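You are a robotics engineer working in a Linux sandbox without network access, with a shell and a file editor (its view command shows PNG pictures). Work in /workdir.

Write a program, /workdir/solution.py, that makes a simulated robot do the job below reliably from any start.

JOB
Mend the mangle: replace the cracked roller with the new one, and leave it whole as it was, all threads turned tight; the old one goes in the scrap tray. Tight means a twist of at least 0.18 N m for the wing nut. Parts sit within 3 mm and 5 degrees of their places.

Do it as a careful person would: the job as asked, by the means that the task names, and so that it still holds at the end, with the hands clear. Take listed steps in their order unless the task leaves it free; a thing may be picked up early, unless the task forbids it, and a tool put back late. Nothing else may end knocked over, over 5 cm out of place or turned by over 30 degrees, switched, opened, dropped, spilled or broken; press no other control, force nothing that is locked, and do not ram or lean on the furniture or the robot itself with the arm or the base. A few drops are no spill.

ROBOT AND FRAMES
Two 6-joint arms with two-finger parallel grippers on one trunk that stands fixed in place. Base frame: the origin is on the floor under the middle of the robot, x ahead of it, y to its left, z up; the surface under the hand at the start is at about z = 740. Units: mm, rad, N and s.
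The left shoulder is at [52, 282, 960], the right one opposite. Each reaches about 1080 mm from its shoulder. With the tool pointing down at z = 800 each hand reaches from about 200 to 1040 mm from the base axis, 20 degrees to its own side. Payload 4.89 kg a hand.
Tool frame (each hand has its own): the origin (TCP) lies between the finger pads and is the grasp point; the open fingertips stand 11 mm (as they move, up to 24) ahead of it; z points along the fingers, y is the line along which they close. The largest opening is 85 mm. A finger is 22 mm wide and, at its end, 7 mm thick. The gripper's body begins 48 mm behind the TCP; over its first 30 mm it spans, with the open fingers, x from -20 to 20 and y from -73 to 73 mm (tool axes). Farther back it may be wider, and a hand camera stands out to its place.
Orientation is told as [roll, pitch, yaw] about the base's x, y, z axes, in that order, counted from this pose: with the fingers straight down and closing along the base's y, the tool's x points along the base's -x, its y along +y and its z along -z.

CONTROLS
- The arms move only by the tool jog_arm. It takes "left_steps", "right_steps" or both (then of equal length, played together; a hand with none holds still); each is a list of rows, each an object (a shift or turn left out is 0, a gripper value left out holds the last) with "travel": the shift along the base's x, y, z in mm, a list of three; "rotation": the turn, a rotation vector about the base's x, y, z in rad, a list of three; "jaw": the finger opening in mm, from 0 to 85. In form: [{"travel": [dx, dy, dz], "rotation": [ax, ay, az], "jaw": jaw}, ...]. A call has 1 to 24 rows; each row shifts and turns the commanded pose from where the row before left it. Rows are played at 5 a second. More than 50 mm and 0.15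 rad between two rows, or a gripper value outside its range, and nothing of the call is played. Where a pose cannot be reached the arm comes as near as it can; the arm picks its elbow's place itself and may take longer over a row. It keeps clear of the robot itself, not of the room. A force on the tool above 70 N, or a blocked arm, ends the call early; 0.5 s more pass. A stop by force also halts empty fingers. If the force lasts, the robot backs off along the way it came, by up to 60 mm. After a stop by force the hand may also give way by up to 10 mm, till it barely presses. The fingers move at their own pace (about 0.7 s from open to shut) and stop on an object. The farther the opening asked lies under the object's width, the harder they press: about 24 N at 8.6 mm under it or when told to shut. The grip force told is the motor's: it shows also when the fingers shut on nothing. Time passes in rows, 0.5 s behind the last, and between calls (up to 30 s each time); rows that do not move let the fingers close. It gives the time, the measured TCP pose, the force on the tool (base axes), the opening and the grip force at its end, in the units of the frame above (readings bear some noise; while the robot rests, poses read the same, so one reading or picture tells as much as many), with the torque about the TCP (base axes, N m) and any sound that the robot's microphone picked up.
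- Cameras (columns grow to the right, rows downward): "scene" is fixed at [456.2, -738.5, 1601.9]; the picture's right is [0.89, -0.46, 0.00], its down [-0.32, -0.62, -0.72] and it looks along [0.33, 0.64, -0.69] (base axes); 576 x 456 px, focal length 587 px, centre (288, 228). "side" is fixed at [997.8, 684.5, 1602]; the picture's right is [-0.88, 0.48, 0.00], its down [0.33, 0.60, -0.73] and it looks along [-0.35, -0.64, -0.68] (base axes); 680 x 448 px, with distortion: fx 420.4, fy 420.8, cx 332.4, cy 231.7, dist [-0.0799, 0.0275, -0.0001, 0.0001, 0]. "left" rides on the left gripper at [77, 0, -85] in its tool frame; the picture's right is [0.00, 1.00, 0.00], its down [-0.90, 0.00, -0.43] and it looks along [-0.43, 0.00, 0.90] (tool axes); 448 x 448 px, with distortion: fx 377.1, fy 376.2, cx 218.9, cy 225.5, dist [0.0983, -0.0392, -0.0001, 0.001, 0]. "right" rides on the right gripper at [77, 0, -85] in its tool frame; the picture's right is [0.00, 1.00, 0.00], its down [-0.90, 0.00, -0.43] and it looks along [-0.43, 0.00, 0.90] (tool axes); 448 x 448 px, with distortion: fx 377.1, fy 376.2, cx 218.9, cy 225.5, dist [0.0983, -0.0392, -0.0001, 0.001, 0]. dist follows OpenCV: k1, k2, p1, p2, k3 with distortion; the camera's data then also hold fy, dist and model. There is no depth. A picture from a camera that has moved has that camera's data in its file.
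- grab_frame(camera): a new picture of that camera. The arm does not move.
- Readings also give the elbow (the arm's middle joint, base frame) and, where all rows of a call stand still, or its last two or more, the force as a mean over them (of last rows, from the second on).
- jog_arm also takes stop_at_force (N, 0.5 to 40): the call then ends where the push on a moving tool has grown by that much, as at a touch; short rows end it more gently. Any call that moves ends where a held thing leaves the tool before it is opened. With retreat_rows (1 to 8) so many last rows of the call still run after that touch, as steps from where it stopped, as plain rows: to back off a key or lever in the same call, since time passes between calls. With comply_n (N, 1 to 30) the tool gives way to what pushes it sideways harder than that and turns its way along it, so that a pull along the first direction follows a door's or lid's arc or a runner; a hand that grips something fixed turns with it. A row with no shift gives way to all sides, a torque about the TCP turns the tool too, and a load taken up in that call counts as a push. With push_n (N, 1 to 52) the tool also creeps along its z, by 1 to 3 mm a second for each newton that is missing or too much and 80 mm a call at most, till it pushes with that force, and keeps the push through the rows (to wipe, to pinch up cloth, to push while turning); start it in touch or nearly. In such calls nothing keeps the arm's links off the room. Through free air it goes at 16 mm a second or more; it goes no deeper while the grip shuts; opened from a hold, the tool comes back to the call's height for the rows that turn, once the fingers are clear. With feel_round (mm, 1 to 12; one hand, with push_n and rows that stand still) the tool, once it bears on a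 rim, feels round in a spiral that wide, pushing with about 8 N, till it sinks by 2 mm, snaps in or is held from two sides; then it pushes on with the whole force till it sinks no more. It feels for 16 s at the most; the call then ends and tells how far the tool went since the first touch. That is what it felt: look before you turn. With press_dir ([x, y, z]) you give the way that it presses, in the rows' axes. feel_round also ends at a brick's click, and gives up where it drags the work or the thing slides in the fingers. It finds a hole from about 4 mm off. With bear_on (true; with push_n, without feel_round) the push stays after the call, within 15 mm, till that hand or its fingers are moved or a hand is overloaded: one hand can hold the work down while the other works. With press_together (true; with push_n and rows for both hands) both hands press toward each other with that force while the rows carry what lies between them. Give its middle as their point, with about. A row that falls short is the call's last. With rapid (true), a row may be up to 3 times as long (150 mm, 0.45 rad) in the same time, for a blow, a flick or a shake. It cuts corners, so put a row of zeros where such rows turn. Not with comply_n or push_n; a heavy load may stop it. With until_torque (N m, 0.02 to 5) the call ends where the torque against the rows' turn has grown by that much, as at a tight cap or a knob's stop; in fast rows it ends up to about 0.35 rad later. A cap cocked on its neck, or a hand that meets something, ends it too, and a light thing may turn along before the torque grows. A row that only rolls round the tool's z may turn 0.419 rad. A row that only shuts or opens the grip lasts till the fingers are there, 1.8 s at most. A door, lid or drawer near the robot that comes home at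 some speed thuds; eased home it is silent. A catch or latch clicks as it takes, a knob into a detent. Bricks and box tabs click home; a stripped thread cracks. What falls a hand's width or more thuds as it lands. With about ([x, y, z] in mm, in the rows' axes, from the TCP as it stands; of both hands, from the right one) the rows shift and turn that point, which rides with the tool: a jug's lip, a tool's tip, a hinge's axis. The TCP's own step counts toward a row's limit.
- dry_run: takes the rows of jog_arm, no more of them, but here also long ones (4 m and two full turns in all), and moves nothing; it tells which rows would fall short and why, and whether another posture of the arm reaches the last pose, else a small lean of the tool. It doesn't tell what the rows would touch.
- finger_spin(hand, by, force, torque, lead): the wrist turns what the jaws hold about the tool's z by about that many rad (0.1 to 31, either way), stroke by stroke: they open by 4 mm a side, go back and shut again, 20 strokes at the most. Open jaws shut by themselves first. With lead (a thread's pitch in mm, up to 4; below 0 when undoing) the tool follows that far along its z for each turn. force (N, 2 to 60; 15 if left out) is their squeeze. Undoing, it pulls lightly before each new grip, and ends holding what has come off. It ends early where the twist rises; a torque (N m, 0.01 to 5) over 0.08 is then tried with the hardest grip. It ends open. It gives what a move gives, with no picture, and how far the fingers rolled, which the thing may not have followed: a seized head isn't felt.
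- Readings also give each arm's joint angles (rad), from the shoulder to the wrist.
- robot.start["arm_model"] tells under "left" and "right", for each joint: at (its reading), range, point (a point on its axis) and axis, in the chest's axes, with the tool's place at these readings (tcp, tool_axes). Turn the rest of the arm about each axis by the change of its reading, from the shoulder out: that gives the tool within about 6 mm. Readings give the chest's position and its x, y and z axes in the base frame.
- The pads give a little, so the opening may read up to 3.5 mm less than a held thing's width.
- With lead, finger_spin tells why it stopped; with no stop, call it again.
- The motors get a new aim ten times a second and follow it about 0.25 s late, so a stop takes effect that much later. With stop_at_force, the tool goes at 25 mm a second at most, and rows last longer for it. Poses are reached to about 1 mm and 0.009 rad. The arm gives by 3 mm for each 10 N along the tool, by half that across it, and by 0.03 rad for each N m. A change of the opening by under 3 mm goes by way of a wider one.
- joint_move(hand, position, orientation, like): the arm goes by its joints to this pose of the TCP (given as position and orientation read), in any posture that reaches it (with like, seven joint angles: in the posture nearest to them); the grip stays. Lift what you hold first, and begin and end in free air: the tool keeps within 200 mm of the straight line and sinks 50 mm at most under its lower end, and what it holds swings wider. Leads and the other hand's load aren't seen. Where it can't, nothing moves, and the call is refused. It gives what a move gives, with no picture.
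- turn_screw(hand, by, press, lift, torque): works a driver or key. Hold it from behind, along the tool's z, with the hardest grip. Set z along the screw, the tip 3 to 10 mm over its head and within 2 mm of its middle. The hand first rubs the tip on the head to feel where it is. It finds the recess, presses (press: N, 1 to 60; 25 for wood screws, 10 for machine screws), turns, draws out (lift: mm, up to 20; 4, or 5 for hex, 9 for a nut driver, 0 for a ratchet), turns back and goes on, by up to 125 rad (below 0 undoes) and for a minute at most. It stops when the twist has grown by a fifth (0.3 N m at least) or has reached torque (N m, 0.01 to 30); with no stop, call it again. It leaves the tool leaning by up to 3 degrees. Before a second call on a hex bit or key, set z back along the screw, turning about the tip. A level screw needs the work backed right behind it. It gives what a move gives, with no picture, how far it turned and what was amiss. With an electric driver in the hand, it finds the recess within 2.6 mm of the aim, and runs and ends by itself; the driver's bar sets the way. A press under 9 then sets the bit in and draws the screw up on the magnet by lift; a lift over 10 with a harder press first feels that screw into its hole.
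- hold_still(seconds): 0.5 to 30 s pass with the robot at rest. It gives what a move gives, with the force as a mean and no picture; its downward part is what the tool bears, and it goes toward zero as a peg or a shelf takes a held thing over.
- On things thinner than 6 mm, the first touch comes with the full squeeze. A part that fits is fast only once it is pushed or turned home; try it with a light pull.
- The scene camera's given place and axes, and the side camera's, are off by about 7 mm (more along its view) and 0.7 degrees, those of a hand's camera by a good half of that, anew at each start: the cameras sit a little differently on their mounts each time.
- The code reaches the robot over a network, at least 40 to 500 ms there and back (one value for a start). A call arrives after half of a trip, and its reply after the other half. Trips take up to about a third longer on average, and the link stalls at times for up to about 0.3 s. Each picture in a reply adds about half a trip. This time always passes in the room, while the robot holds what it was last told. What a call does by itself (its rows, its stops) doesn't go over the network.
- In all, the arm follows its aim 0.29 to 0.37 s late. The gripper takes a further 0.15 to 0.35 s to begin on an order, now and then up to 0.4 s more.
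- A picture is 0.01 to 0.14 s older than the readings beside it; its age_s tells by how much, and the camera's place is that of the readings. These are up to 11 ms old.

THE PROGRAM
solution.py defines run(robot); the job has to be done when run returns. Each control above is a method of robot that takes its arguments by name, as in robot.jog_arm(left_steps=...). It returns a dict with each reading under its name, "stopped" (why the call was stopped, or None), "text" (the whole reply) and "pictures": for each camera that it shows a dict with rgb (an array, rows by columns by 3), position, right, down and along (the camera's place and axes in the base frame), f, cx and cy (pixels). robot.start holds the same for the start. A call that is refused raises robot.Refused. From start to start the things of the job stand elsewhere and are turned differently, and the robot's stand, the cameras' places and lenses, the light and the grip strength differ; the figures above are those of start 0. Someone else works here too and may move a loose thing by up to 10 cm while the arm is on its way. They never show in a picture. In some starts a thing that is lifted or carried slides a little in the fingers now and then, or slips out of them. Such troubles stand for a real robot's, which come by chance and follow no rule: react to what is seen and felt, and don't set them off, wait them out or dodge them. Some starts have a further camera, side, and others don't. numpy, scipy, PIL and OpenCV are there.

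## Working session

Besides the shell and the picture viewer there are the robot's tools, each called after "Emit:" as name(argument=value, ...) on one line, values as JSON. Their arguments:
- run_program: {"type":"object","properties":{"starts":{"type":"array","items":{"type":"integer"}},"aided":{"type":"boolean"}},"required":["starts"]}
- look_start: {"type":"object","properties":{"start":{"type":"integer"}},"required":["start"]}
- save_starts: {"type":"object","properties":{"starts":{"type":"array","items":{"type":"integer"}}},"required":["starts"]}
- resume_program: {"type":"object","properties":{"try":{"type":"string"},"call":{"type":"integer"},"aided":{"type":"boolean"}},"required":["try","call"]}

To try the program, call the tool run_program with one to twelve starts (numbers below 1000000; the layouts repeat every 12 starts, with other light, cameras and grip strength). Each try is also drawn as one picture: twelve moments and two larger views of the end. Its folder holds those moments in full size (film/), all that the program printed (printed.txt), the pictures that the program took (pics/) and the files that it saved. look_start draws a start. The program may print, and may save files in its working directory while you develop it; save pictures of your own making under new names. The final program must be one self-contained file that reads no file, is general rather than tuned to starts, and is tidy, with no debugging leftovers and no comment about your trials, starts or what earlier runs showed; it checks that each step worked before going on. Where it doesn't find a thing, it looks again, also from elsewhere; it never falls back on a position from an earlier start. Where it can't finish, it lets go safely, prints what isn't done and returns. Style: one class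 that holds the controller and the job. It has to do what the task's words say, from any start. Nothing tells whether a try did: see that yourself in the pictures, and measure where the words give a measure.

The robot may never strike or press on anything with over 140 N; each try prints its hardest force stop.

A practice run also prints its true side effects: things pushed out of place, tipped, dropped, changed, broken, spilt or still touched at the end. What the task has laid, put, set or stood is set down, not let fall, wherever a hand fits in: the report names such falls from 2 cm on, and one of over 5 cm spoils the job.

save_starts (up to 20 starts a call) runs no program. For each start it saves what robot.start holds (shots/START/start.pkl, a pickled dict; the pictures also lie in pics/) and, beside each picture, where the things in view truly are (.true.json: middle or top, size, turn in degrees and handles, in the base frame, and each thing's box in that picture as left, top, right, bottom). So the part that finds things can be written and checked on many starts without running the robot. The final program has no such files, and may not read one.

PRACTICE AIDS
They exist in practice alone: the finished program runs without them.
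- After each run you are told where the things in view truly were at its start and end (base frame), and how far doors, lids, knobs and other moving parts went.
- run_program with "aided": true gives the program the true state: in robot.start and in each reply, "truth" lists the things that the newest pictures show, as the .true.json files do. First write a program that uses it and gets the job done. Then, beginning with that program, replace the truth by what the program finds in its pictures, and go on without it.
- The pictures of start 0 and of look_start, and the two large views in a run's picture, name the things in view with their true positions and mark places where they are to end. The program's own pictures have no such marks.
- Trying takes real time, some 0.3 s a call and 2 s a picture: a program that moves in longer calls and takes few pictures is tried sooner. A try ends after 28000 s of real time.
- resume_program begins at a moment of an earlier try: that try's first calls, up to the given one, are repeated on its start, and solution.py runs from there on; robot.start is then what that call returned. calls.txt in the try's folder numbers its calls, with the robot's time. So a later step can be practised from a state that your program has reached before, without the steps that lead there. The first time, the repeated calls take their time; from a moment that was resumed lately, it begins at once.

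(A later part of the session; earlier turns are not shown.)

```bash
cd /workdir && cat src/c_vis.py
```

```text
# ---------------------------------------------------------------- pictures

TINT_GAIN = np.array([1, 2, 2], np.float32)
FAINT_EDGE = 0.05
REACHES = (13, 10, 7, 5, 4, 3, 2, 2)


def camera_pose(picture):
    pose = shift(picture["position"])
    pose[:3, :3] = np.column_stack([picture["right"], picture["down"], picture["along"]])
    return pose


def plain_colour(rgb):
    """The colour of the picture's widest plain stretches; from above the table, that is the table's."""
    smooth = cv2.GaussianBlur(np.log(rgb.astype(np.float32) + 20), (0, 0), 1.5)
    even = cv2.morphologyEx(smooth, cv2.MORPH_GRADIENT, np.ones((3, 3))).max(axis=2) < 0.06
    room = cv2.distanceTransform(even.astype(np.uint8), cv2.DIST_L2, 3)
    return np.median(rgb[room >= np.percentile(room, 65)], axis=0)


def make_view(picture, pose, table_colour, hands):
    """A picture as brightness and two tints, with the bare table at (1, 0, 0) and the hands masked."""
    balanced = cv2.GaussianBlur(picture["rgb"].astype(np.float32), (0, 0), 0.7) / table_colour
    mix = np.array([[1 / 3, 1 / 3, 1 / 3], [1, -1, 0], [0.5, 0.5, -1]])
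    view = SimpleNamespace(image=(balanced @ mix.T).astype(np.float32), pose=pose,
                           masked=np.zeros(balanced.shape[:2], np.uint8),
                           focal=np.array([picture["f"], picture.get("fy", picture["f"])]),
                           centre=np.array([picture["cx"], picture["cy"]]) - 0.5,
                           lens=picture.get("dist", np.zeros(5)))
    for shape, tool in hands:
        for piece in shape.pieces:
            corners = transform(tool, piece)
            if transform(inverse(pose), corners)[:, 2].min() > 5:
                cv2.fillConvexPoly(view.masked, cv2.convexHull(project(view, corners).astype(np.int32)), 255)
    view.masked = cv2.dilate(view.masked, np.ones((7, 7)))
    view.masked[:4] = view.masked[-4:] = view.masked[:, :4] = view.masked[:, -4:] = 255
    return view


def project(view, points):
    local = (points - view.pose[:3, 3]) @ view.pose[:3, :3]
    flat = np.clip(local[..., :2] / np.maximum(local[..., 2:], 1), -9, 9)
    x, y = flat[..., 0], flat[..., 1]
    k1, k2, p1, p2, k3 = view.lens
    r2 = np.minimum(x * x + y * y, 1)
    scale = 1 + r2 * (k1 + r2 * (k2 + r2 * k3)) + 2 * (p1 * y + p2 * x)
    return np.stack([x * scale + p2 * r2, y * scale + p1 * r2], axis=-1) * view.focal + view.centre


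def sample(image, pixels):
    return cv2.remap(image, pixels.astype(np.float32), None, cv2.INTER_LINEAR, borderMode=cv2.BORDER_REPLICATE)


def in_sight(view, points, screens):
    """Which points the view shows; screens are the (shape, pose) of what may stand in the way."""
    u, v = np.clip(project(view, points).round().astype(int), 0, np.array(view.masked.shape[::-1]) - 1).T
    seen = view.masked[v, u] == 0
    for shape, pose in screens:
        back = inverse(pose)
        seen[seen] = ~hidden(shape, transform(back, points[seen]), transform(back, place_of(view.pose)))
    return seen


def outline(shape, pose, eye, creases):
    """Points and tangents of the shape's contour as seen from the eye, with or without its creases."""
    eye = transform(inverse(pose), eye)
    facing = np.einsum("nkj,nj->nk", shape.normals, eye - shape.points) > 0
    keep = (facing[:, 0] != facing[:, 1]) | (facing[:, 0] & shape.sharp & creases)
    keep[keep] = ~hidden(shape, shape.points[keep], eye)
    return transform(pose, shape.points[keep]), shape.tangents[keep] @ pose[:3, :3].T


def face_spots(shape, pose, eye):
    eye = transform(inverse(pose), eye)
    facing = (shape.spots[:, 1] * unit(eye - shape.spots[:, 0])).sum(axis=1) > 0.3
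    return transform(pose, shape.spots[facing, 0])


def edge_weight(square_step, brightness):
    return square_step / (square_step + FAINT_EDGE ** 2 * (0.15 + brightness))


def edge_offsets(view, points, tangents, reach):
    """Look across each edge point for the picture's edge, up to reach pixels away.

    Gives its offset in pixels, its weight from 0 to 1, and the offset that a shift of 1 mm causes."""
    pixels = project(view, points)
    per_mm = project(view, points[:, None] + np.eye(3)) - pixels[:, None]
    along = unit(np.einsum("nj,njk->nk", tangents, per_mm))
    across = along[:, ::-1] * (1, -1)
    steps = np.arange(-reach - 4, reach + 5)
    line = pixels[:, None] + steps[:, None] * across[:, None]
    profile = sum(sample(view.image, line + side * along[:, None]) for side in (-1, 0, 1)) / 3
    rise = (profile[:, 2:] - profile[:, :-2]) * TINT_GAIN
    slope = length(rise)
    crisp = np.minimum(slope[:, 3:-3], length(rise[:, 3:-3] - (rise[:, :-6] + rise[:, 6:]) / 2))
    before, here, after = slope[:, 2:-4], slope[:, 3:-3], slope[:, 4:-2]
    weight = edge_weight(crisp ** 2, profile[:, 4:-4, 0]) * (here > before) * (here >= after)
    offset = steps[4:-4] + np.clip((after - before) / (2 * np.maximum(2 * here - before - after, 1e-6)), -1, 1)
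    merit = weight * crisp ** 0.3 * np.exp(-(offset / reach) ** 2)
    best = np.arange(len(points)), merit.argmax(axis=1)
    return offset[best], weight[best], np.einsum("njk,nk->nj", per_mm, across)


def twist_rows(frame, points, gradients):
    """How the edge offsets change as the points shift and turn with the frame, in its own axes."""
    return np.hstack([gradients @ frame[:3, :3], np.cross(points - frame[:3, 3], gradients) @ frame[:3, :3]])


def twist_between(start, end):
    return np.concatenate([place_of(end) - place_of(start), rotation_between(start, end)]).reshape(2, 3).dot(
        start[:3, :3]).ravel()


def twisted(pose, twist):
    return pose @ shift(twist[:3]) @ turn(twist[3:])


def edge_terms(view, shape, pose, screens, reach):
    """The shape's visible edge points in a view, with their offsets, robust weights and gradients."""
    points, tangents = outline(shape, pose, place_of(view.pose), True)
    seen = in_sight(view, points, screens)
    if not seen.any():
        return np.zeros((0, 3)), np.zeros(0), np.zeros(0), np.zeros((0, 3))
    offsets, weights, gradients = edge_offsets(view, points[seen], tangents[seen], reach)
    return points[seen], offsets, weights / (1 + (offsets / (0.35 * reach)) ** 2), gradients


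def fit(shape, pose, views, screens, slack, frame=None, widest=7):
    """Pull the shape onto the edges in the views, from up to widest pixels away.

    Slack tells how far it is likely to be off along and about the axes of the frame."""
    start = shift(place_of(pose)) if frame is None else frame
    frame, relative = start, inverse(start) @ pose
    stiffness = 1 / np.square(slack)
    for reach in REACHES[REACHES.index(widest):]:
        matrix, pull = np.diag(stiffness), -stiffness * twist_between(start, frame)
        for view in views:
            points, offsets, weights, gradients = edge_terms(view, shape, frame @ relative, screens, reach)
            rows = twist_rows(frame, points, gradients)
            matrix += (rows.T * weights) @ rows
            pull += (rows.T * weights) @ offsets
        frame = twisted(frame, np.linalg.solve(matrix, pull))
    return frame @ relative


def likeness(pixels, colour):
    """How well each pixel goes with the colour, from 0 to 1."""
    bright = pixels[..., :1] + 0.03
    values = np.concatenate([np.log(bright), pixels[..., 1:] / bright], axis=-1)
    return np.exp(-np.square((values - np.clip(values, *colour)) / (0.3, 0.05, 0.08)).sum(axis=-1))


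def support(shape, pose, views, screens, colour=None, partly=False):
    """How well the views bear out the shape at this pose, from 0 to 1; weak views and weak ends count most."""
    marks, shares = [], []
    for view in views:
        points, tangents = outline(shape, pose, place_of(view.pose), shape.radius < 50)
        seen = in_sight(view, points, screens)
        if seen.sum() < (8 if partly else max(8, 0.15 * len(seen))):
            continue
        offsets, weights, gradients = edge_offsets(view, points[seen], tangents[seen], 2)
        hits = weights * np.exp(-np.square(offsets / np.maximum(1.5, 0.9 * length(gradients))))
        along = transform(inverse(pose), points[seen])[:, 1] / shape.corners[:, 1].max()
        ends = [hits[side * along > 0.7].mean() for side in BOTH if (side * along > 0.7).sum() > 8]
        mark = (hits.mean() + min(ends + [hits.mean()])) / 2
        if colour:
            spots = face_spots(shape, pose, place_of(view.pose))
            spots = spots[in_sight(view, spots, screens)]
            match = likeness(sample(view.image, project(view, spots)[None]), colour).mean() if len(spots) else 0.5
            mark *= min(1, 0.3 + match)
        marks.append(mark)
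        shares.append(seen.mean())
    if not marks:
        return 0.0
    shown = 1 if partly else min(1, 0.4 + 1.5 * sum(shares))
    return shown * np.exp(np.average(np.log(np.add(marks, 0.01)), weights=shares))


def edge_maps(image):
    """How crisp an edge lies near each pixel, for eight directions across it."""
    crisp = (image - cv2.GaussianBlur(image, (0, 0), 3)) * TINT_GAIN
    du, dv = (cv2.Sobel(crisp, -1, *order, scale=0.25) for order in ((1, 0), (0, 1)))
    uu, vv, uv = (du * du).sum(axis=2), (dv * dv).sum(axis=2), (du * dv).sum(axis=2)
    strength = edge_weight(uu + vv, image[..., 0])
    direction = np.arctan2(2 * uv, uu - vv) / 2
    return [cv2.GaussianBlur(strength * np.cos(direction - k * PI / 8) ** 4, (0, 0), 0.8) for k in range(8)]


def sweep(view, thing, tile, size=0):
    """Slide the thing's outlines over a square tile of a level surface: (mark, pose) for each way to lie."""
    eye, cell = place_of(view.pose), thing.cell
    span, rim = max(8, int(size / 2 / cell)) + 1, int(1.6 * thing.shape.radius / cell)
    middle = tile + thing.lies[0][2, 3] * Z
    axis = np.arange(-span - rim, span + rim + 1) * cell
    pixels = project(view, middle + axis[None, :, None] * X + axis[:, None, None] * Y)
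    plan = sample(view.image, pixels)
    maps = edge_maps(plan) + [likeness(plan, thing.colour)]
    maps = np.where(sample(view.masked, pixels) == 0, maps, 0.15).astype(np.float32)

    def flatten(points):
        return (eye + (points - eye) * (middle[2] - eye[2]) / (points[:, 2:] - eye[2]) - middle)[:, :2] / cell

    def mean_over(layers, points, most):
        cells = np.clip(flatten(points).round().astype(int), -rim, rim) + rim
        chosen = list(zip(layers, cells))[::len(cells) // most + 1]
        return sum(maps[k, v:v + 2 * span + 1, u:u + 2 * span + 1] for k, (u, v) in chosen) / len(chosen)

    found = []
    for lie in thing.lies:
        pose = shift(tile) @ lie
        points, tangents = outline(thing.shape, pose, eye, not thing.is_long)
        along = flatten(points + tangents) - flatten(points)
        layers = np.round(np.arctan2(along[:, 0], -along[:, 1]) * 8 / PI).astype(int) % 8
        spots = face_spots(thing.shape, pose, eye)
        marks = mean_over(layers, points, 120) * (0.4 + 0.6 * mean_over([8] * len(spots), spots, 30))
        v, u = np.unravel_index(marks.argmax(), marks.shape)
        found.append((marks[v, u], shift(((u - span) * cell, (v - span) * cell, 0)) @ pose))
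    return found


def apart(thing, pose, other):
    """How far the thing's ends and top move from one pose to the other, either way round."""
    marks = np.array([thing.shape.radius * Y, -thing.shape.radius * Y, (0 if thing.pieces is ROLLER else 20) * Z])
    return min(length(transform(pose, marks) - transform(other @ side, marks)).max()
               for side in (np.eye(4), HALF_TURN))


def distinct(thing, found, count):
    """The best poses among (mark, pose) pairs, leaving out near copies."""
    poses = []
    for _, pose in sorted(found, key=lambda item: -item[0]):
        if all(apart(thing, pose, other) > 6 * thing.cell for other in poses):
            poses.append(pose)
            if len(poses) == count:
                break
    return poses


def search(view, thing, areas, most_places=5):
    """Rough poses of the thing in a view, lying in one of the level areas (middle, half width)."""
    size = 50 * thing.cell + 40
    found = []
    for middle, half in areas:
        count = int(np.ceil(2 * half / size))
        for u, v in product((np.arange(count) - (count - 1) / 2) * size, repeat=2):
            tile = middle + u * X + v * Y
            if in_sight(view, tile + box((-1, 0, 1), (-1, 0, 1), (0,)) * size / 3, []).any():
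                found += [(mark, np.append(pose[:2, 3], tile[2])) for mark, pose in sweep(view, thing, tile, size)]
    places = []
    for _, place in sorted(found, key=lambda item: -item[0]):
        if len(places) < most_places and all(length(place - other) > thing.shape.radius / 2 for other in places):
            places.append(place)
    return [pose for rank, place in enumerate(places)
            for pose in distinct(thing, sweep(view, thing, place), 6 - rank)]
```

```bash
cd /workdir && sed -n 1,520p src/d_job.py
```

```text
# ---------------------------------------------------------------- the robot and the job

HANDS = ("left", "right")
OTHER = {"left": "right", "right": "left"}
SIDE = {"left": 1, "right": -1}
DOWN = turn(PI * Y)
ARM_SPAN = 806       # upper arm and forearm, all but stretched
LOW = 108            # a hand this far above the table carries its load clear of loose parts
HIGH = 300           # and this far, clear of all that stands on the table
RUN_IN = 55          # the last stretch to a grip is gone slowly, along the fingers
EMPTY = 1.3          # fingers that shut farther than this hold nothing
TIGHT = 0.35         # twist for the wing nuts, safely above the 0.18 N m asked for
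WINGS_CLEAR = 48     # fingers this far open can roll round a wing nut
SEEN = 0.5           # least support for a thing to count as seen
CELL = 10            # of the table's map
GRID = np.stack(np.meshgrid(np.arange(100, 1300, CELL), np.arange(-900, 900, CELL), indexing="ij"), axis=-1)
LYING = (10, 10, 0.5, 0.02, 0.02, 0.3)
LOOSE = (10, 10, 10, 0.2, 0.2, 0.3)


class Setback(Exception):
    """A step went wrong and is to be tried afresh."""


def wrap(angle, period=2 * PI):
    return (angle + period / 2) % period - period / 2


def raised(pose, height):
    return shift(height * Z) @ pose


def backed(tool, distance):
    return tool @ shift(-distance * Z)


def cell_of(point):
    return tuple(np.clip((point[:2] - GRID[0, 0]) // CELL, 0, np.array(GRID.shape[:2]) - 1).astype(int))


def rows_along(poses):
    return [{"travel": (place_of(b) - place_of(a)).tolist(), "rotation": rotation_between(a, b).tolist()}
            for a, b in zip(poses, poses[1:])]


def distrust(tool, misses):
    """The cost of a grip that is like ones that have missed; one that has missed twice is out of the question."""
    cost = sum(np.exp(-length(place_of(tool) - place_of(miss)) / 20) * (tool[:3, 1] @ miss[:3, 1]) ** 4
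               * (tool[:3, 2] @ miss[:3, 2]) ** 4 for miss in misses)
    return cost if cost < 1.3 else np.inf


def new_thing(name, seat=None, parking=None):
    """Seat and parking are in the mangle's frame. While a hand holds the thing, in_hand is its pose there."""
    return SimpleNamespace(key=object(), name=name, seat=seat, parking=parking, pose=None, views=[], hand=None,
                           in_hand=None, grip=None, misses=[], tight=False, **KINDS[name])


class MangleMender:
    """Drives the two arms and does the job."""

    def __init__(self, robot):
        self.robot = robot
        self.state = robot.start
        self.bases = {hand: self.state["chest position"]
                      + np.dot(self.state["arm_model"][hand]["point"][0], self.state["chest axes"]) for hand in HANDS}
        self.mounts = {hand: inverse(self.tool(hand)) @ camera_pose(self.state["pictures"][hand]) for hand in HANDS}
        self.given_mounts = dict(self.mounts)
        self.wobble = {hand: np.zeros(3) for hand in HANDS}
        self.table = 740.0
        self.table_colours = {}
        self.bare = np.zeros(GRID.shape[:2], bool)
        self.headroom = np.zeros(GRID.shape[:2])
        self.mangle = None
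        self.frame, self.studs, self.crank = solid(FRAME, 5), solid(STUDS, 2), solid(CRANK, 4)
        self.fixtures = []
        self.tray = new_thing("scrap tray")
        self.old = new_thing("cracked roller", 103 * Z)
        self.new = new_thing("new roller", 103 * Z, (-170, 0))
        self.blocks = [new_thing("bearing block", side * 112 * Y + 130 * Z, (-170, side * 230)) for side in BOTH]
        self.spring = new_thing("leaf spring", 162 * Z, (-170, 0))
        self.bar = new_thing("top bar", 183.3 * Z, (-270, 0))
        self.nuts = [new_thing("wing nut", side * STUD + 202.3 * Z, (-100, side * 350)) for side in BOTH]
        self.things = [self.tray, self.old, self.new, *self.blocks, self.spring, self.bar, *self.nuts]
        inner = [piece + part.seat for part in (self.old, *self.blocks, self.spring, self.bar) for piece in part.pieces]
        self.whole = solid(FRAME + inner + [NUT[0] + nut.seat for nut in self.nuts], 6)

    # ------------------------------------------------------------ readings and what is known

    def tool(self, hand):
        pose = shift(self.state[hand + "_position"])
        pose[:3, :3] = Rotation.from_euler("xyz", self.state[hand + "_orientation"]).as_matrix()
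        return pose @ DOWN

    def opening(self, hand):
        return self.state[hand + "_opening"]

    def is_gripping(self, hand, grip):
        return max(EMPTY, grip.least) < self.opening(hand) < grip.width + 4.5

    def load(self, hand):
        return next((thing for thing in self.things if thing.hand == hand), None)

    def seat(self, thing):
        return self.mangle @ shift(thing.seat)

    def others(self, thing):
        """Shape and pose of all that is known, but for the thing."""
        return self.fixtures + [(other.shape, other.pose) for other in self.things
                                if other.pose is not None and (thing is None or other.key is not thing.key)]

    def on_table(self, point):
        return np.append(point[:2], self.table)

    def is_aloft(self, pose):
        return pose[2, 3] > self.table + 60

    def bearing(self, hand, point):
        """The yaw of an arm whose wrist is over the point; the wrist stands 134 mm to the side of the arm."""
        x, y = (point - self.bases[hand])[:2]
        return np.arctan2(y, x) + SIDE[hand] * np.arcsin(134 / max(np.hypot(x, y), 200))

    def room_above(self, hand, pose):
        """How far the arm can raise the tool from this pose; below zero if the pose is out of reach."""
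        wrist = place_of(backed(pose, 242))
        yaw = self.bearing(hand, wrist)
        x, y, z = wrist - self.bases[hand] - 100 * unit(np.cross(pose[:3, 2], (-np.sin(yaw), np.cos(yaw), 0)))
        most = np.sqrt(max(0, ARM_SPAN ** 2 - x * x - y * y))
        return most - z if abs(z) < most else -1

    def run_in(self, hand, tool, less=0):
        """Where the last stretch to a tool pose begins; it is shorter at the edge of the arm's reach."""
        return backed(tool, np.clip(self.room_above(hand, tool) - 12, 25, RUN_IN) - less)

    def nearer_hand(self, point):
        return min(HANDS, key=lambda hand: length(point - self.bases[hand]))

    def yaw_and_tilt(self, hand, pose):
        """The tool's turn as a yaw within the wrist's range, followed by a tilt."""
        tilt = swing(-Z, pose[:3, 2])
        ahead = -(turn(-tilt) @ pose)[:2, 0]
        middle = self.bearing(hand, place_of(pose))
        return middle + wrap(np.arctan2(ahead[1], ahead[0]) - middle), tilt

    def strain(self, hand, pose):
        """How awkward a tool pose is for an arm; infinite where it is out of the question."""
        wrist = pose[:3, 3] - 242 * pose[:3, 2] - self.bases[hand]
        if pose[2, 2] > -0.49 or length(wrist[:2]) < 250 or wrist[0] < 150 or self.room_above(hand, pose) < 0:
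            return np.inf
        yaw, tilt = self.yaw_and_tilt(hand, pose)
        roll = abs(yaw - self.bearing(hand, place_of(pose)))
        return 2 * tilt @ tilt + 0.05 * roll + (length(wrist) / 1000) ** 4 if roll < 2.7 else np.inf

    def clearance(self, shape, pose, thing=None):
        return min([gap(shape, pose, *other) for other in self.others(thing)] + [lowest(shape, pose) - self.table])

    def is_free(self, hand, pose, opening, margin=12):
        """Whether the hand with its load is clear of the table and of all that is known."""
        thing = self.load(hand)
        return (self.clearance(hand_shape(round(opening), True), pose, thing) > margin
                and (thing is None or self.clearance(thing.shape, pose @ thing.in_hand, thing) > margin))

    def is_charted(self, pose):
        """Whether nothing unknown can stand in the way of a hand at this pose."""
        return pose[2, 3] > self.table + HIGH - 1 or self.headroom[cell_of(place_of(pose))] > 70

    def is_over_table(self, point):
        open_ground = cv2.convexHull(GRID[self.headroom > 60].astype(np.float32))
        return cv2.pointPolygonTest(open_ground, point[:2].tolist(), True) > -90

    # ------------------------------------------------------------ moving

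    def path(self, hand, stops, step=45):
        """Tool poses, one for each row, along straight lines through the stops."""
        poses = [stops[0]]
        for start, end in zip(stops, stops[1:]):
            (yaw, tilt), (end_yaw, end_tilt) = self.yaw_and_tilt(hand, start), self.yaw_and_tilt(hand, end)
            travel = place_of(end) - place_of(start)
            count = int(np.ceil(max(length(travel) / step, (abs(end_yaw - yaw) + length(end_tilt - tilt)) / 0.145)
                                - 1e-4))
            poses += [shift(place_of(start) + t * travel) @ turn(tilt + t * (end_tilt - tilt))
                      @ turn((yaw + t * (end_yaw - yaw)) * Z) @ DOWN for t in np.linspace(0, 1, count + 1)[1:]]
        return poses

    def can_reach(self, hand, stops):
        poses = [self.tool(hand)]
        for stop in stops:
            poses += self.path(hand, [poses[-1], stop])[:0:-8][::-1]
        try:
            reply = self.robot.dry_run(**{hand + "_steps": rows_along(poses) or [{}]})
        except self.robot.Refused:
            return False
        return "every row is in reach" in reply["text"]

    def play(self, hand, rows, **options):
        """Play the rows; False if they were cut short. Keeps track of the hand's load."""
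        for first in range(0, len(rows), 24):
            self.state = self.robot.jog_arm(**{hand + "_steps": rows[first:first + 24]}, **options)
            for thing in self.things:
                if thing.hand:
                    self.follow_load(thing)
            if self.state["stopped"] or "out of reach" in self.state["text"]:
                return False
        return True

    def follow_load(self, thing):
        thing.pose = self.tool(thing.hand) @ thing.in_hand
        if "left the tool" in (self.state["stopped"] or "") or not self.is_gripping(thing.hand, thing.grip):
            self.state = self.robot.hold_still(seconds=1.5)
            if self.opening(thing.hand) < EMPTY:
                thing.hand = None
            raise Setback(f"the {thing.name} slipped")

    def move(self, hand, *stops, step=45, jaw=None):
        """Go through the stops in free air."""
        rows = rows_along(self.path(hand, [self.tool(hand), *stops], step)) + [{}]
        if jaw is not None:
            rows[0]["jaw"] = jaw
        if not self.play(hand, rows) or length(place_of(self.tool(hand)) - place_of(stops[-1])) > 10:
            raise Setback(f"the {hand} arm was held up")

    def creep(self, hand, pose, force, step=3):
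        """Go slowly to the pose; False if a touch of that force stopped the hand on the way."""
        rows = rows_along(self.path(hand, [self.tool(hand), pose], step))
        return self.play(hand, rows, stop_at_force=force)

    def settle(self, hand, pose):
        """Go to a pose nearby as exactly as the arm can."""
        for _ in range(3):
            tool = self.tool(hand)
            if length(place_of(tool) - place_of(pose)) < 0.6 and length(rotation_between(tool, pose)) < 0.007:
                return
            self.move(hand, pose, step=20)

    def route(self, hand, end, jaw):
        """Stops that lead up, across and down to a pose, no higher than need be."""
        start = self.tool(hand)
        short = length(start[:2, 3] - end[:2, 3]) < 30
        line = self.path(hand, [start, end], 20)
        rooms = [max(0, self.room_above(hand, pose)) for pose in line]
        openings = {round(opening) for opening in (jaw, self.opening(hand)) if opening}
        for height in self.table + np.arange(0 if short else LOW, HIGH + 40, 12):
            stops = [raised(pose, np.clip(height - pose[2, 3], 0, room)) for pose, room in zip(line, rooms)]
            if height > min(start[2, 3], end[2, 3]) - 12 and (short or all(map(self.is_charted, stops))) and all(
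                    self.is_free(hand, pose, opening) for pose in stops for opening in openings):
                break
        heights = [pose[2, 3] for pose in stops]
        bends = np.flatnonzero(np.abs(np.diff(heights, 2)) > 0.2) + 1
        return [stops[k] for k in (0, *bends, -1)] + [end]

    def travel(self, hand, pose, jaw=None):
        """Go to a pose by a clear way; over ground that isn't known to be clear, come down by feel."""
        stops = self.route(hand, pose, jaw)
        if jaw and stops[0][2, 3] > self.tool(hand)[2, 3] + 1:
            self.move(hand, stops.pop(0))
        self.move(hand, *stops[:None if self.is_charted(pose) else -1], step=28 if self.load(hand) else 45, jaw=jaw)
        if not self.is_charted(pose) and not self.creep(hand, pose, 6, 5):
            self.move(hand, stops[-2])
            raise Setback(f"something is in the way of the {hand} hand")

    def withdraw(self, hand):
        """Take an empty hand out of the other one's way."""
        home = shift(self.on_table(self.bases[hand] + 360 * X) + (HIGH + 80) * Z) @ DOWN
        if length(place_of(self.tool(hand)) - place_of(home)) > 20:
            self.travel(hand, home, jaw=85)

    def set_jaw(self, hand, opening):
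        self.play(hand, [{"jaw": opening}, {}])

    # ------------------------------------------------------------ looking

    def picture(self, hand):
        picture = self.robot.grab_frame(camera=hand)["pictures"][hand]
        colour = self.table_colours.setdefault(hand, plain_colour(picture["rgb"]))
        hands = [(hand_shape(round(self.opening(each))), self.tool(each)) for each in HANDS]
        view = make_view(picture, self.tool(hand) @ self.mounts[hand], colour, hands)
        view.hand, view.tool = hand, self.tool(hand)
        return view

    def look(self, hand, target, heading, pitch, distance, thing=None):
        """A picture of the target, from as near to the wished heading, pitch and distance as can be had."""
        mount, other = self.mounts[hand], OTHER[hand]
        if not self.load(other):
            self.withdraw(other)
        options = []
        for aside, steeper, farther in product((0, -0.4, 0.4, -0.8, 0.8, -1.6, 1.6, 2.6), (0, 0.2, -0.2, 0.45, 0.7),
                                               (0, 40, 80, 130, 190, 260)):
            pose = turn((heading + aside) * Z) @ turn((angle_between(mount[:3, 2], Z) - pitch - steeper) * Y) @ DOWN
            eye = target - (distance + farther) * (pose @ mount)[:3, 2]
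            pose = shift(eye - place_of(pose @ mount)) @ pose
            if np.isfinite(self.strain(hand, pose)) and self.is_charted(pose):
                blocked = any(hidden(shape, transform(inverse(at), [target]), transform(inverse(at), eye))[0]
                              for shape, at in self.others(thing))
                options.append((abs(aside) + 2 * abs(steeper) + farther / 200 + 2 * blocked, pose))
        for _, pose in sorted(options, key=lambda option: option[0])[:40]:
            if (self.is_free(hand, pose, 85, 25)
                    and gap(hand_shape(85, True), pose, hand_shape(85, True), self.tool(other)) > 10
                    and self.can_reach(hand, self.route(hand, pose, 85))):
                self.travel(hand, pose, jaw=85)
                return self.picture(hand)
        return None

    def survey(self):
        """Look over the table, find the mangle, and learn from it how the cameras sit."""
        views = []
        for x, y, pitch in ((720, 60, 0.3), (800, 360, 0.45), (500, 330, 0.0), (450, 0, 0.0), (950, 100, 0.7)):
            looks = [self.look(hand, self.on_table((x, y * SIDE[hand])), 0, pitch, 620) for hand in HANDS]
            views += [view for view in looks if view]
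            if len(views) >= 6 and self.find_mangle(views):
                break
        else:
            raise RuntimeError("the mangle was not found")
        close_views = self.calibrate(views)
        self.note_mangle(close_views)
        self.chart(views + close_views)
        self.fine_tune(views + close_views)
        self.note_mangle(close_views)
        for thing in (self.tray, self.new):
            ranked = [hit for view in views for hit in self.rank(
                thing, [view], search(view, thing, [(place_of(self.mangle), 620)]), LYING)]
            ranked = self.rank(thing, views, distinct(thing, ranked, 8), LYING)
            thing.pose = ranked[0][1] if ranked else None

    def note_mangle(self, views):
        """Enter the mangle with its parts among the known things, with the crank at the end where it is seen."""
        self.table = self.mangle[2, 3]
        self.fixtures = [(self.frame, self.mangle), (self.studs, self.mangle)]
        for thing in (self.old, *self.blocks, self.spring, self.bar, *self.nuts):
            thing.pose = self.seat(thing)
        self.fixtures.append((self.crank, max(self.mangle, self.mangle @ HALF_TURN,
                                              key=lambda pose: support(self.crank, pose, views, self.others(None)))))

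    def find_mangle(self, views):
        """Find the top bar in one of the views, with the rest of the mangle under it."""
        flat_bar = changed(self.bar, lies=[lie for lie in self.bar.lies if lie[2, 2] > 0.9])
        best = 0.45
        for view in views:
            for pose in search(view, flat_bar, [(self.on_table((700, 0)) + FRAME_TOP * Z, 530)])[::3]:
                pose = fit(self.whole, pose @ shift(-self.bar.seat), [view], [], (20, 20, 5, 0.01, 0.01, 0.1))
                mark = support(self.whole, pose, [view], [])
                if mark > best:
                    best, self.mangle = mark, pose if pose[0, 0] > 0 else pose @ HALF_TURN
            if best > 0.7:
                break
        return self.mangle is not None

    def calibrate(self, far_views):
        """Fit the mangle's pose and the cameras' mounts to pictures from several sides."""
        views = []
        heading = np.arctan2(self.mangle[1, 0], self.mangle[0, 0])
        for hand in HANDS:
            side = SIDE[hand]
            for y, z, aside, pitch, distance in ((40, 120, 0, 1.0, 330), (60, 130, -0.8, 0.8, 300),
                                                 (90, 150, -1.57, 0.5, 260), (60, 150, 1.3, 0.3, 260)):
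                views.append(self.look(hand, transform(self.mangle, (0, y * side, z)), heading + aside * side, pitch,
                                       distance))
        views = [view for view in views if view]
        found, rough = [], self.mangle
        random = np.random.default_rng(0)
        for scatter in (0, 1, 1, 1, 1, 1, 1, 1):
            self.mangle = rough @ shift(scatter * random.normal(0, 4, 3))
            self.mounts = {hand: mount @ shift(scatter * random.normal(0, 3, 3))
                           for hand, mount in self.given_mounts.items()}
            for reach in (26, 22, 18, 16, 13, 10, 8, 6, 4, 3, 2, 2):
                self.adjust(far_views + views, reach)
            mark = min(support(self.whole, self.mangle, [view], []) for view in views)
            found.append((mark, self.mangle, self.mounts))
            if mark > 0.6:
                break
        mark, self.mangle, self.mounts = max(found, key=lambda hit: hit[0])
        if mark < 0.4:
            raise RuntimeError("the pictures of the mangle do not agree")
        for view in far_views + views:
            view.pose = view.tool @ self.mounts[view.hand]
        return views

    def fine_tune(self, views):
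        """Add pictures from right above the nuts, half a turn apart: they fix the mounts at the fingers' range."""
        for hand, nut in zip(HANDS, self.nuts):
            for way in BOTH:
                target = place_of(nut.pose)
                view = self.look(hand, target, self.bearing(hand, target) + way * PI / 2, 0.44, 155, nut)
                views = views + [view] * 3 if view else views
        for reach in (8, 6, 5, 4, 3, 3, 2, 2):
            self.adjust(views, reach)

    def adjust(self, views, reach):
        """One least-squares step on the mangle's pose and both mounts."""
        level = shift(self.on_table(place_of(self.mangle))) @ turn(np.arctan2(self.mangle[1, 0], self.mangle[0, 0]) * Z)
        stiffness = 1 / np.square((50, 50, 1, 1e-4, 1e-4, 0.1) + 2 * (1, 1, 1, 0.002, 0.002, 0.002))
        strayed = [twist_between(level, self.mangle)] + [twist_between(self.given_mounts[hand], self.mounts[hand])
                                                         for hand in HANDS]
        matrix, pull = np.diag(stiffness), -stiffness * np.concatenate(strayed)
        for view in views:
            view.pose = view.tool @ self.mounts[view.hand]
            points, offsets, weights, gradients = edge_terms(view, self.whole, self.mangle, [], reach)
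            rows = np.hstack([twist_rows(self.mangle, points, gradients)]
                             + [-twist_rows(view.pose, points, gradients) * (hand == view.hand) for hand in HANDS])
            matrix += (rows.T * weights) @ rows / reach ** 2
            pull += (rows.T * weights) @ offsets / reach ** 2
        steps = np.linalg.solve(matrix, pull).reshape(3, 6)
        self.mangle = twisted(self.mangle, steps[0])
        self.mounts = {hand: twisted(self.mounts[hand], step) for hand, step in zip(HANDS, steps[1:])}

    def chart(self, views):
        """Map where the table is bare, and how far each place is from anything unknown."""
        points = np.dstack([GRID, np.full(self.bare.shape, self.table)])
        for view in views:
            plain = (likeness(view.image, TABLE) > 0.5) & (np.max(edge_maps(view.image), axis=0) < 0.45)
            plain = cv2.erode((plain & (view.masked == 0)).astype(np.uint8), np.ones((7, 7)))
            self.bare |= sample(plain, project(view, points)) > 0
        by_mangle = (np.abs(transform(inverse(self.mangle), points)[..., :2]) < (130, 230)).all(axis=-1)
        self.headroom = CELL * cv2.distanceTransform((self.bare | by_mangle).astype(np.uint8), cv2.DIST_L2, 3)

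    def is_possible(self, thing, pose, slack):
        """Whether the thing at this pose is clear of the table and the mangle, and is not just its twin."""
        firm = [(shape, at) for shape, at in self.others(thing) if shape is self.frame or self.is_aloft(at)]
        twins = [at for shape, at in self.others(thing) if shape.pieces is thing.pieces]
        spine = np.outer(np.linspace(-1, 1, 101), thing.shape.corners[:, 1].max() * Y)
        outside = depths(self.frame, transform(inverse(self.mangle) @ pose, spine))
        return (self.is_over_table(place_of(pose)) and lowest(thing.shape, pose) > self.table - slack
                and outside[50] > 0 and outside.min() > -5
                and all(length(place_of(at) - place_of(pose)) > 18 for at in twins)
                and all(gap(thing.shape, pose, *other) > -slack for other in firm))

    def rank(self, thing, views, starts, slack):
        """Fit the thing from each start: (support, pose) of the possible outcomes, best first."""
        others, ranked = self.others(thing), []
        for start, reach in product(starts, (4, 13) if thing.is_long else (7,)):
            pose = fit(thing.shape, start, views, others, slack, widest=reach)
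            mark = support(thing.shape, pose, views, others, thing.colour)
            if mark > 0.3 and self.is_possible(thing, pose, 12 if len(views) == 1 else 6):
                ranked.append((mark, pose))
        return sorted(ranked, key=lambda hit: -hit[0])

    def perches(self, thing):
        """Poses that a part may take over its seat: home, or caught at one end or both."""
        if thing.seat is None:
            return []
        seat = self.seat(thing)
        if not thing.is_long:
            heights, yaws = ((0, 7), range(0, 180, 20)) if thing.pieces is NUT else ((0, 25, 48), (0,))
            return [raised(seat, height) @ turn(np.radians(yaw) * Z) for height in heights for yaw in yaws]
        heights = (0, 30, 55, 80) if thing.pieces is ROLLER else (0, 13, 26)
        return [raised(seat, (a + b) / 2) @ turn((a - b) / 224 * X) for a in heights for b in heights]

    def guesses(self, thing, view, spot, leaning):
        """Rough poses of the thing around a spot: lying on the table or the mangle, or if asked leaning."""
        areas, poses = [(self.on_table(spot), 170)], []
        for pitch in range(20, 80, 10) if leaning else ():
            poses += search(view, changed(thing, lies=leaning_lies(thing, pitch)), areas, 2)
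        if length(spot[:2] - self.mangle[:2, 3]) < 250:
            levels = ((FRAME_TOP - 50, FRAME_TOP, STUD_TOP) if thing.is_long
                      else (FRAME_TOP + (16 if thing.pieces is NUT else 0),))
            areas += [(transform(self.mangle, (0, y, level)), 40) for level in levels
                      for y in ((0,) if thing.is_long else (-95, 0, 95))]
            poses += self.perches(thing)
        return poses + search(view, thing, areas)

    def inspect(self, thing, spot, aside=0, expected=None, leaning=False):
        """Look for the thing around a spot; True if it is found."""
        hand = self.nearer_hand(spot)
        distance = (350 if thing.is_long else 270) + 70 * (expected is None) + 80 * leaning
        aloft = self.is_aloft(shift(spot))
        heading = aside + (-0.6 * SIDE[hand] if aloft else self.bearing(hand, spot))
        view = self.look(hand, spot, heading, 0.6 if aloft else 0.3, distance, thing)
        if view is None:
            return False
        if expected is not None:
            for mark, pose in self.rank(thing, [view], [expected], LYING):
                if mark > SEEN + 0.12 and apart(thing, pose, expected) < (2.5 if aloft else 8):
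                    thing.pose, thing.views = pose, [view]
                    return True
        ranked = self.rank(thing, [view], self.guesses(thing, view, spot, leaning), (10, 10, 3, 0.1, 0.1, 0.3))
        for _ in range(2):
            if not ranked or ranked[0][0] < SEEN - 0.08:
                break
            place = place_of(ranked[0][1])
            if self.verify(thing, view, heading, [hit for hit in ranked if length(place_of(hit[1]) - place) < 25]):
                return True
            ranked = [hit for hit in ranked if length(place_of(hit[1]) - place) >= 25]
        return False

    def verify(self, thing, first, heading, ranked):
        """Check what one view seems to show from a second side, and if in doubt from a third."""
        views = [first]
        for aside, pitch, distance in ((-1.1, 0.6, 230), (1.0, 0.35, 190)):
            place = place_of(ranked[0][1])
            ray = place - place_of(first.pose)
            hand = self.nearer_hand(place)
            view = self.look(hand, place, heading + aside * SIDE[hand], pitch, distance + 100 * thing.is_long, thing)
            if view is None:
                continue
            views.append(view)
            starts = [shift(ray / ray[2] * up) @ pose for pose in distinct(thing, ranked, 4) for up in (0, 10, 20)]
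            starts += [pose @ turn(tip) for pose in distinct(thing, sweep(view, thing, self.on_table(place)), 6)
                       for tip in ([0 * X] if thing.is_long else [0 * X, 0.4 * X, -0.4 * X, 0.4 * Y, -0.4 * Y])]
            ranked = self.rank(thing, views, starts, LOOSE)
            if not ranked or ranked[0][0] < SEEN - 0.08:
                break
            if ranked[0][0] > (SEEN if len(views) > 2 else SEEN + 0.03 if thing.is_long else SEEN + 0.1):
                thing.pose, thing.views = ranked[0][1], views
                return True
        return False

    def locate(self, thing):
        """Find the thing where it was last known, or else ever farther from there."""
        last = self.mangle if thing.pose is None else thing.pose
        thing.pose = None
        steps = sorted(product(range(-3, 4), repeat=2), key=lambda step: (np.hypot(*step), step[0]))
        spots = [self.on_table(place_of(last)) + (190 * u, 190 * v, 10) for u, v in steps]
        spots = [spot for spot in spots if spot[0] > 200 and self.is_over_table(spot)]
        looks = [(place_of(last), 0, last)] * int(self.clearance(thing.shape, last, thing) < 6)
        looks += [*product(spots[:1], (0, 1.5, -1.5)), *product(spots[1:9], (0,))]
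        looks += [(transform(self.mangle, (x, y, 50)), aside, None, thing.is_long)
                  for x, y, aside in ((-60, 0, 0), (60, 0, 2.4), (0, 150, -1.5), (0, -150, 1.5))]
        looks += [*product(spots[9:], (0,)), *product(spots[:9], (2.4,))]
        if not any(self.inspect(thing, *look) for look in looks):
            raise RuntimeError(f"the {thing.name} was not found")
```

```bash
cd /workdir && sed -n 520,800p src/d_job.py
```

```text
            raise RuntimeError(f"the {thing.name} was not found")
        if thing is self.bar:
            self.read_holes(thing)
        self.true_up(thing)
        if thing.pose[:3, 1] @ last[:3, 1] < 0:
            thing.pose = thing.pose @ HALF_TURN
        if apart(thing, thing.pose, last) > 30:
            self.check_neighbours(thing)

    def read_holes(self, bar):
        """Only its two holes tell which side of the bar is its top."""
        bar.pose = max(bar.pose, bar.pose @ turn(PI * Y), key=lambda pose: sum(
            edge_terms(view, bar.shape, pose, self.others(bar), 3)[2].sum() for view in bar.views))

    def check_neighbours(self, thing):
        """A thing that has strayed may have pushed the loose things that it lies against."""
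        for other in self.things:
            if (other is not thing and other.pose is not None and not self.is_aloft(other.pose)
                    and gap(thing.shape, thing.pose, other.shape, other.pose) < 5
                    and self.inspect(other, place_of(other.pose), 0, other.pose)):
                self.true_up(other)

    def true_up(self, thing):
        """Make a seen pose exact where the table or a stud dictates it."""
        if thing.pieces is ROLLER:
            thing.pose = thing.pose @ turn(np.arctan2(thing.pose[2, 0], thing.pose[2, 2]) * Y)
        level = thing.pose @ turn(swing(self.same_way_up(thing), thing.pose[2, :3]))
        lying = raised(level, self.table - lowest(thing.shape, level))
        if apart(thing, thing.pose, lying) < 4:
            thing.pose = lying
        elif thing.pieces is NUT and lying[2, 3] > thing.pose[2, 3] - 3:
            thing.pose = fit(thing.shape, lying, thing.views, self.others(thing), (5, 5, 1e-3, 1e-5, 1e-5, 0.2))
        elif self.is_on_stud(thing) and thing.pose[2, 3] < self.seat(thing)[2, 3] + 7:
            thing.pose = shift(place_of(self.seat(thing)) - place_of(level)) @ level
            thing.pose[2, 3] = max(thing.pose[2, 3], level[2, 3])

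    def confirm(self, hand, thing):
        """From close by, make sure that the thing still lies where it was found, and sharpen its pose."""
        view, others = self.picture(hand), self.others(thing)
        thing.views.append(view)
        pose = fit(thing.shape, thing.pose, thing.views, others, (3, 3, 2, 0.05, 0.05, 0.1))
        if support(thing.shape, pose, [view], others, thing.colour, partly=True) < 0.4:
            raise Setback(f"the {thing.name} is no longer where it was")
        thing.pose = pose
        self.true_up(thing)

    def measure_load(self, thing):
        """See with both hands' cameras how the thing really lies in the fingers."""
        hand, others = thing.hand, self.others(thing)
        heading, distance = (0.3, 300) if thing.pieces is NUT else (0.75, 340)
        side_view = self.look(OTHER[hand], place_of(thing.pose), heading * SIDE[hand], 1.05, distance, thing)
        views = [view for view in (side_view, self.picture(hand)) if view]
        pads = self.tool(hand)
        pads[:3, 3] = transform(thing.pose, thing.grip.point)
        slack = (6, 0.3, 6, 0.01, 0.2, 0.01)
        reach = thing.shape.radius
        found = []
        for slide, sink, tip in product((0, -0.12, 0.12, -0.24, 0.24), (0, 6), (0, -0.12, 0.12, -0.3, 0.3)):
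            frame = pads @ shift((slide * reach, 0, sink)) @ turn(tip * Y)
            pose = fit(thing.shape, frame @ inverse(pads) @ thing.pose, views, others, slack, frame, 10)
            found.append((support(thing.shape, pose, views, others, thing.colour, partly=True), pose))
            if found[-1][0] > 0.68:
                break
        mark, pose = max(found, key=lambda hit: hit[0] - 0.5 * apart(thing, hit[1], thing.pose) / reach)
        if mark < 0.4:
            raise Setback(f"the {thing.name} is not well in the fingers")
        thing.pose, thing.views, thing.in_hand = pose, views, inverse(self.tool(hand)) @ pose

    # ------------------------------------------------------------ picking and placing

    def parking_spots(self, thing, wish):
        """(cost, point) of bare places on the table with room for the thing, near the wished one."""
        bare = self.bare.astype(np.uint8)
        for shape, pose in self.others(thing):
            cells = (transform(pose, shape.corners)[:, :2] - GRID[0, 0]) / CELL
            cv2.fillConvexPoly(bare, cv2.convexHull(cells[:, ::-1].round().astype(np.int32)), 0)
        room = CELL * cv2.distanceTransform(bare, cv2.DIST_L2, 3)
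        room = np.min([np.roll(room, (self.mangle[:2, 1] * along / CELL).round().astype(int), (0, 1))
                       for along in np.linspace(-1, 1, 5) * (thing.shape.radius - 20)], axis=0)
        costs = length(GRID - wish[:2]) / 150 + np.square(np.maximum(0, 130 - room) / 50)
        costs[room < 50] = np.inf
        spots = []
        while len(spots) < 8 and np.isfinite(costs.min()):
            cell = np.unravel_index(costs.argmin(), costs.shape)
            spots.append((costs[cell], self.on_table(GRID[cell])))
            costs[length(GRID - GRID[cell]) < 70 + 20 * len(spots)] = np.inf
        return spots

    def table_goals(self, thing, ups, wish=None):
        """(cost, pose) of the thing lying on a free place, with one of its (cost, direction) ups upward."""
        wish = transform(self.mangle, (*thing.parking, 0)) if wish is None else wish
        goals = []
        for (cost, spot), (extra, up) in product(self.parking_spots(thing, wish), ups):
            lie = turn(PI * Y) if up[2] < -0.99 else turn(swing(up, Z))
            for yaw in range(0, 360, 180 if thing.is_long else 30):
                pose = self.mangle @ turn(np.radians(yaw) * Z) @ lie
                pose[:3, 3] = spot - lowest(thing.shape, lie) * Z
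                goals.append((cost + extra, pose))
        return goals

    def same_way_up(self, thing):
        """Of the directions that can point up when the thing lies, the one that is nearest to it now."""
        return max(thing.ups, key=lambda up: up @ thing.pose[2, :3])

    def plan(self, thing, goals, grips, hands=HANDS):
        """The easiest (hand, grip, goal) that takes the thing to one of the (cost, pose) goals, or None."""
        if thing.pieces is ROLLER:
            goals = [(cost, goal @ roll) for cost, goal in goals for roll in ROLLS]
        options, verdicts = [], {}

        def effort(hand, grip, pose):
            tool = pose @ grip.pose
            is_clear = tool[2, 2] < 0 and lowest(hand_shape(grip.width), tool) > self.table + 0.3
            return self.strain(hand, tool) if is_clear else np.inf

        def works(hand, grip, pose):
            key = (hand, id(grip), id(pose))
            if key not in verdicts:
                tool, shape = pose @ grip.pose, hand_shape(grip.opening, True)
                ahead = self.run_in(hand, tool)
                above = raised(ahead, max(0, min(self.table + HIGH - ahead[2, 3], self.room_above(hand, ahead))))
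                rise = max(30, self.table + STUD_TOP + 22 - lowest(thing.shape, pose)) if self.is_aloft(pose) else 70
                verdicts[key] = (self.room_above(hand, tool) > rise
                                 and self.clearance(hand_shape(grip.width, True), tool, thing) > 0.3
                                 and (thing.hand or gap(hand_shape(grip.width + 6), tool, thing.shape, pose) > 0.3)
                                 and all(self.clearance(shape, step, thing) > 0.3 + min(k, 4)
                                         for k, step in enumerate(self.path(hand, [tool, ahead, above], 20))))
                if verdicts[key]:
                    self.withdraw(OTHER[hand])
                    verdicts[key] = self.can_reach(hand, [above, ahead, tool])
            return verdicts[key]

        for hand, grip in product([thing.hand] if thing.hand else hands, grips):
            cost = 0 if thing.hand else effort(hand, grip, thing.pose) + distrust(thing.pose @ grip.pose, thing.misses)
            for extra, goal in goals if np.isfinite(cost) else ():
                total = cost + grip.cost + extra + effort(hand, grip, goal)
                if np.isfinite(total):
                    options.append((total + 0.05 * np.abs(goal - thing.pose)[:3, :3].sum(), hand, grip, goal))
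        for _, hand, grip, goal in sorted(options, key=lambda option: option[0]):
            if (thing.hand or works(hand, grip, thing.pose)) and works(hand, grip, goal):
                return hand, grip, goal
        return None

    def grasp(self, hand, thing, grip):
        self.travel(hand, self.run_in(hand, thing.pose @ grip.pose), jaw=grip.opening)
        self.close_in(hand, thing, grip)

    def close_in(self, hand, thing, grip):
        """Go the last stretch to a grip by sight and feel, and shut the fingers."""
        self.confirm(hand, thing)
        self.settle(hand, self.run_in(hand, thing.pose @ grip.pose, 10))
        try:
            self.creep(hand, backed(thing.pose @ grip.pose, 3), 5)
            self.confirm(hand, thing)
            target = thing.pose @ grip.pose
            thing.misses.append(target)
            self.creep(hand, target, 5, 1.5)
            if length(place_of(self.tool(hand)) - place_of(target)) > 4:
                raise Setback(f"something is in the way at the {thing.name}")
            self.set_jaw(hand, 0)
            if not self.is_gripping(hand, grip):
                raise Setback(f"the grip on the {thing.name} missed")
        except Setback:
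            self.release(hand, grip.opening)
            raise
        thing.misses.clear()
        thing.hand, thing.grip, thing.in_hand = hand, grip, inverse(grip.pose)

    def release(self, hand, opening):
        thing = self.load(hand)
        if thing:
            thing.hand = None
        self.set_jaw(hand, opening)
        self.move(hand, self.run_in(hand, self.tool(hand)), step=15)

    def lift(self, thing):
        """Draw the thing gently out of whatever it lies in or on; if that fails, leave it there."""
        hand, tool = thing.hand, self.tool(thing.hand)
        snug = min(0, self.clearance(thing.shape, thing.pose, thing)) - 1.5
        for way in (Z, -tool[:3, 2], Z):
            room = [self.clearance(thing.shape, shift(way * far) @ thing.pose, thing) for far in range(8, 200, 8)]
            if min(room) > snug:
                break
        far = 8 * max([k + 2 for k, free in enumerate(room) if free < 6], default=1)
        try:
            if not any(self.creep(hand, shift(way * far) @ tool, force, 5) for force in (12, 16, 20)):
                thing.misses.append(tool)
                raise Setback(f"the {thing.name} does not come free")
        except Setback:
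            if thing.hand:
                thing.hand = None
                self.creep(hand, tool, 5)
                self.release(hand, thing.grip.opening)
            raise

    def set_down(self, thing, goal):
        hand, aim = thing.hand, goal @ inverse(thing.in_hand)
        self.travel(hand, raised(aim, 22))
        for force in (5, 8, 8):
            self.creep(hand, raised(aim, -12), force, 2)
            if thing.pose[2, 3] < goal[2, 3] + 10:
                self.release(hand, thing.grip.opening)
                return
        raise Setback(f"something is in the way under the {thing.name}")

    def shift_to(self, thing, goals, grips=None):
        """Take the thing to the best of the goals and set it down; False if none can be reached."""
        plan = self.plan(thing, goals, thing.fitting_grips if self.is_on_stud(thing) else grips or thing.all_grips)
        if plan:
            hand, grip, goal = plan
            self.grasp(hand, thing, grip)
            if self.is_on_stud(thing):
                self.unscrew(thing)
            self.lift(thing)
            self.set_down(thing, goal)
        return bool(plan)

    def put_aside(self, thing):
        """Lay a held thing on the table."""
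        grip = changed(thing.grip, pose=inverse(thing.in_hand))
        goals = self.table_goals(thing, [(1 - up[2], up) for up in thing.ups], place_of(thing.pose))
        plan = self.plan(thing, [(cost, raised(goal, 15)) for cost, goal in goals], [grip])
        hand = thing.hand
        if plan:
            self.travel(hand, raised(plan[2], 25) @ grip.pose)
        self.creep(hand, raised(self.tool(hand), self.table - self.tool(hand)[2, 3]), 5, 2)
        self.release(hand, grip.opening)

    def lower_into_seat(self, thing, goal):
        """Hold the thing over its seat, line it up by sight and lower it; feel round for the way in if it catches."""
        hand = thing.hand
        hover = self.table + STUD_TOP + 14 - lowest(thing.shape, goal)
        self.travel(hand, raised(goal, hover) @ inverse(thing.in_hand))
        for _ in range(3):
            self.measure_load(thing)
            aim = goal @ inverse(thing.in_hand)
            if (self.clearance(hand_shape(thing.grip.width, True), aim, thing) < -1
                    or self.room_above(hand, aim) < hover):
                raise Setback(f"the {thing.name} lies askew in the fingers")
            self.settle(hand, raised(aim, hover - 8))
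            self.creep(hand, raised(aim, -4), 5)
            for attempt in range(4):
                if thing.pose[2, 3] < goal[2, 3] + 1.8:
                    return
                if attempt == 0:
                    self.creep(hand, raised(aim, -4), 7)
                elif attempt < 3:
                    self.play(hand, [{}] * 4, push_n=6, feel_round=4, press_dir=[0, 0, -1])
            self.lift(thing)
            self.move(hand, raised(aim, hover))
        raise Setback(f"the {thing.name} does not go into its seat")

    # ------------------------------------------------------------ the wing nuts

    def is_on_stud(self, thing):
        if thing.pieces is not NUT:
            return False
        offset = place_of(thing.pose) - place_of(self.seat(thing))
        return length(offset[:2]) < 3 and abs(offset[2]) < 12 and thing.pose[2, 2] > 0.9

    def wrist_roll(self, hand):
        """The upright tool's yaw, counted from the middle of the wrist's range."""
        tool = self.tool(hand)
        return self.yaw_and_tilt(hand, tool)[0] - self.bearing(hand, place_of(tool))

    def roll(self, hand, angle, pitch=0.0, step=0.32, **options):
        """Roll the upright tool, along a thread if a pitch is given; False if that was cut short."""
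        count = int(abs(angle) / step) + 1
        travel = angle * (pitch / (2 * PI) * Z - self.wobble[hand])
        try:
            return self.play(hand, [{"rotation": [0, 0, angle / count], "travel": (travel / count).tolist()}] * count,
                             **options)
        except self.robot.Refused:
            if step < 0.15:
                raise
            return self.roll(hand, angle, pitch, 0.14, **options)

    def regrip(self, hand, angle, point):
        """Let go of the nut, roll on clear of its wings and take it again with the TCP at the point.

        The tool wobbles a little as it rolls; that is learned here and taken off the rolls to come."""
```

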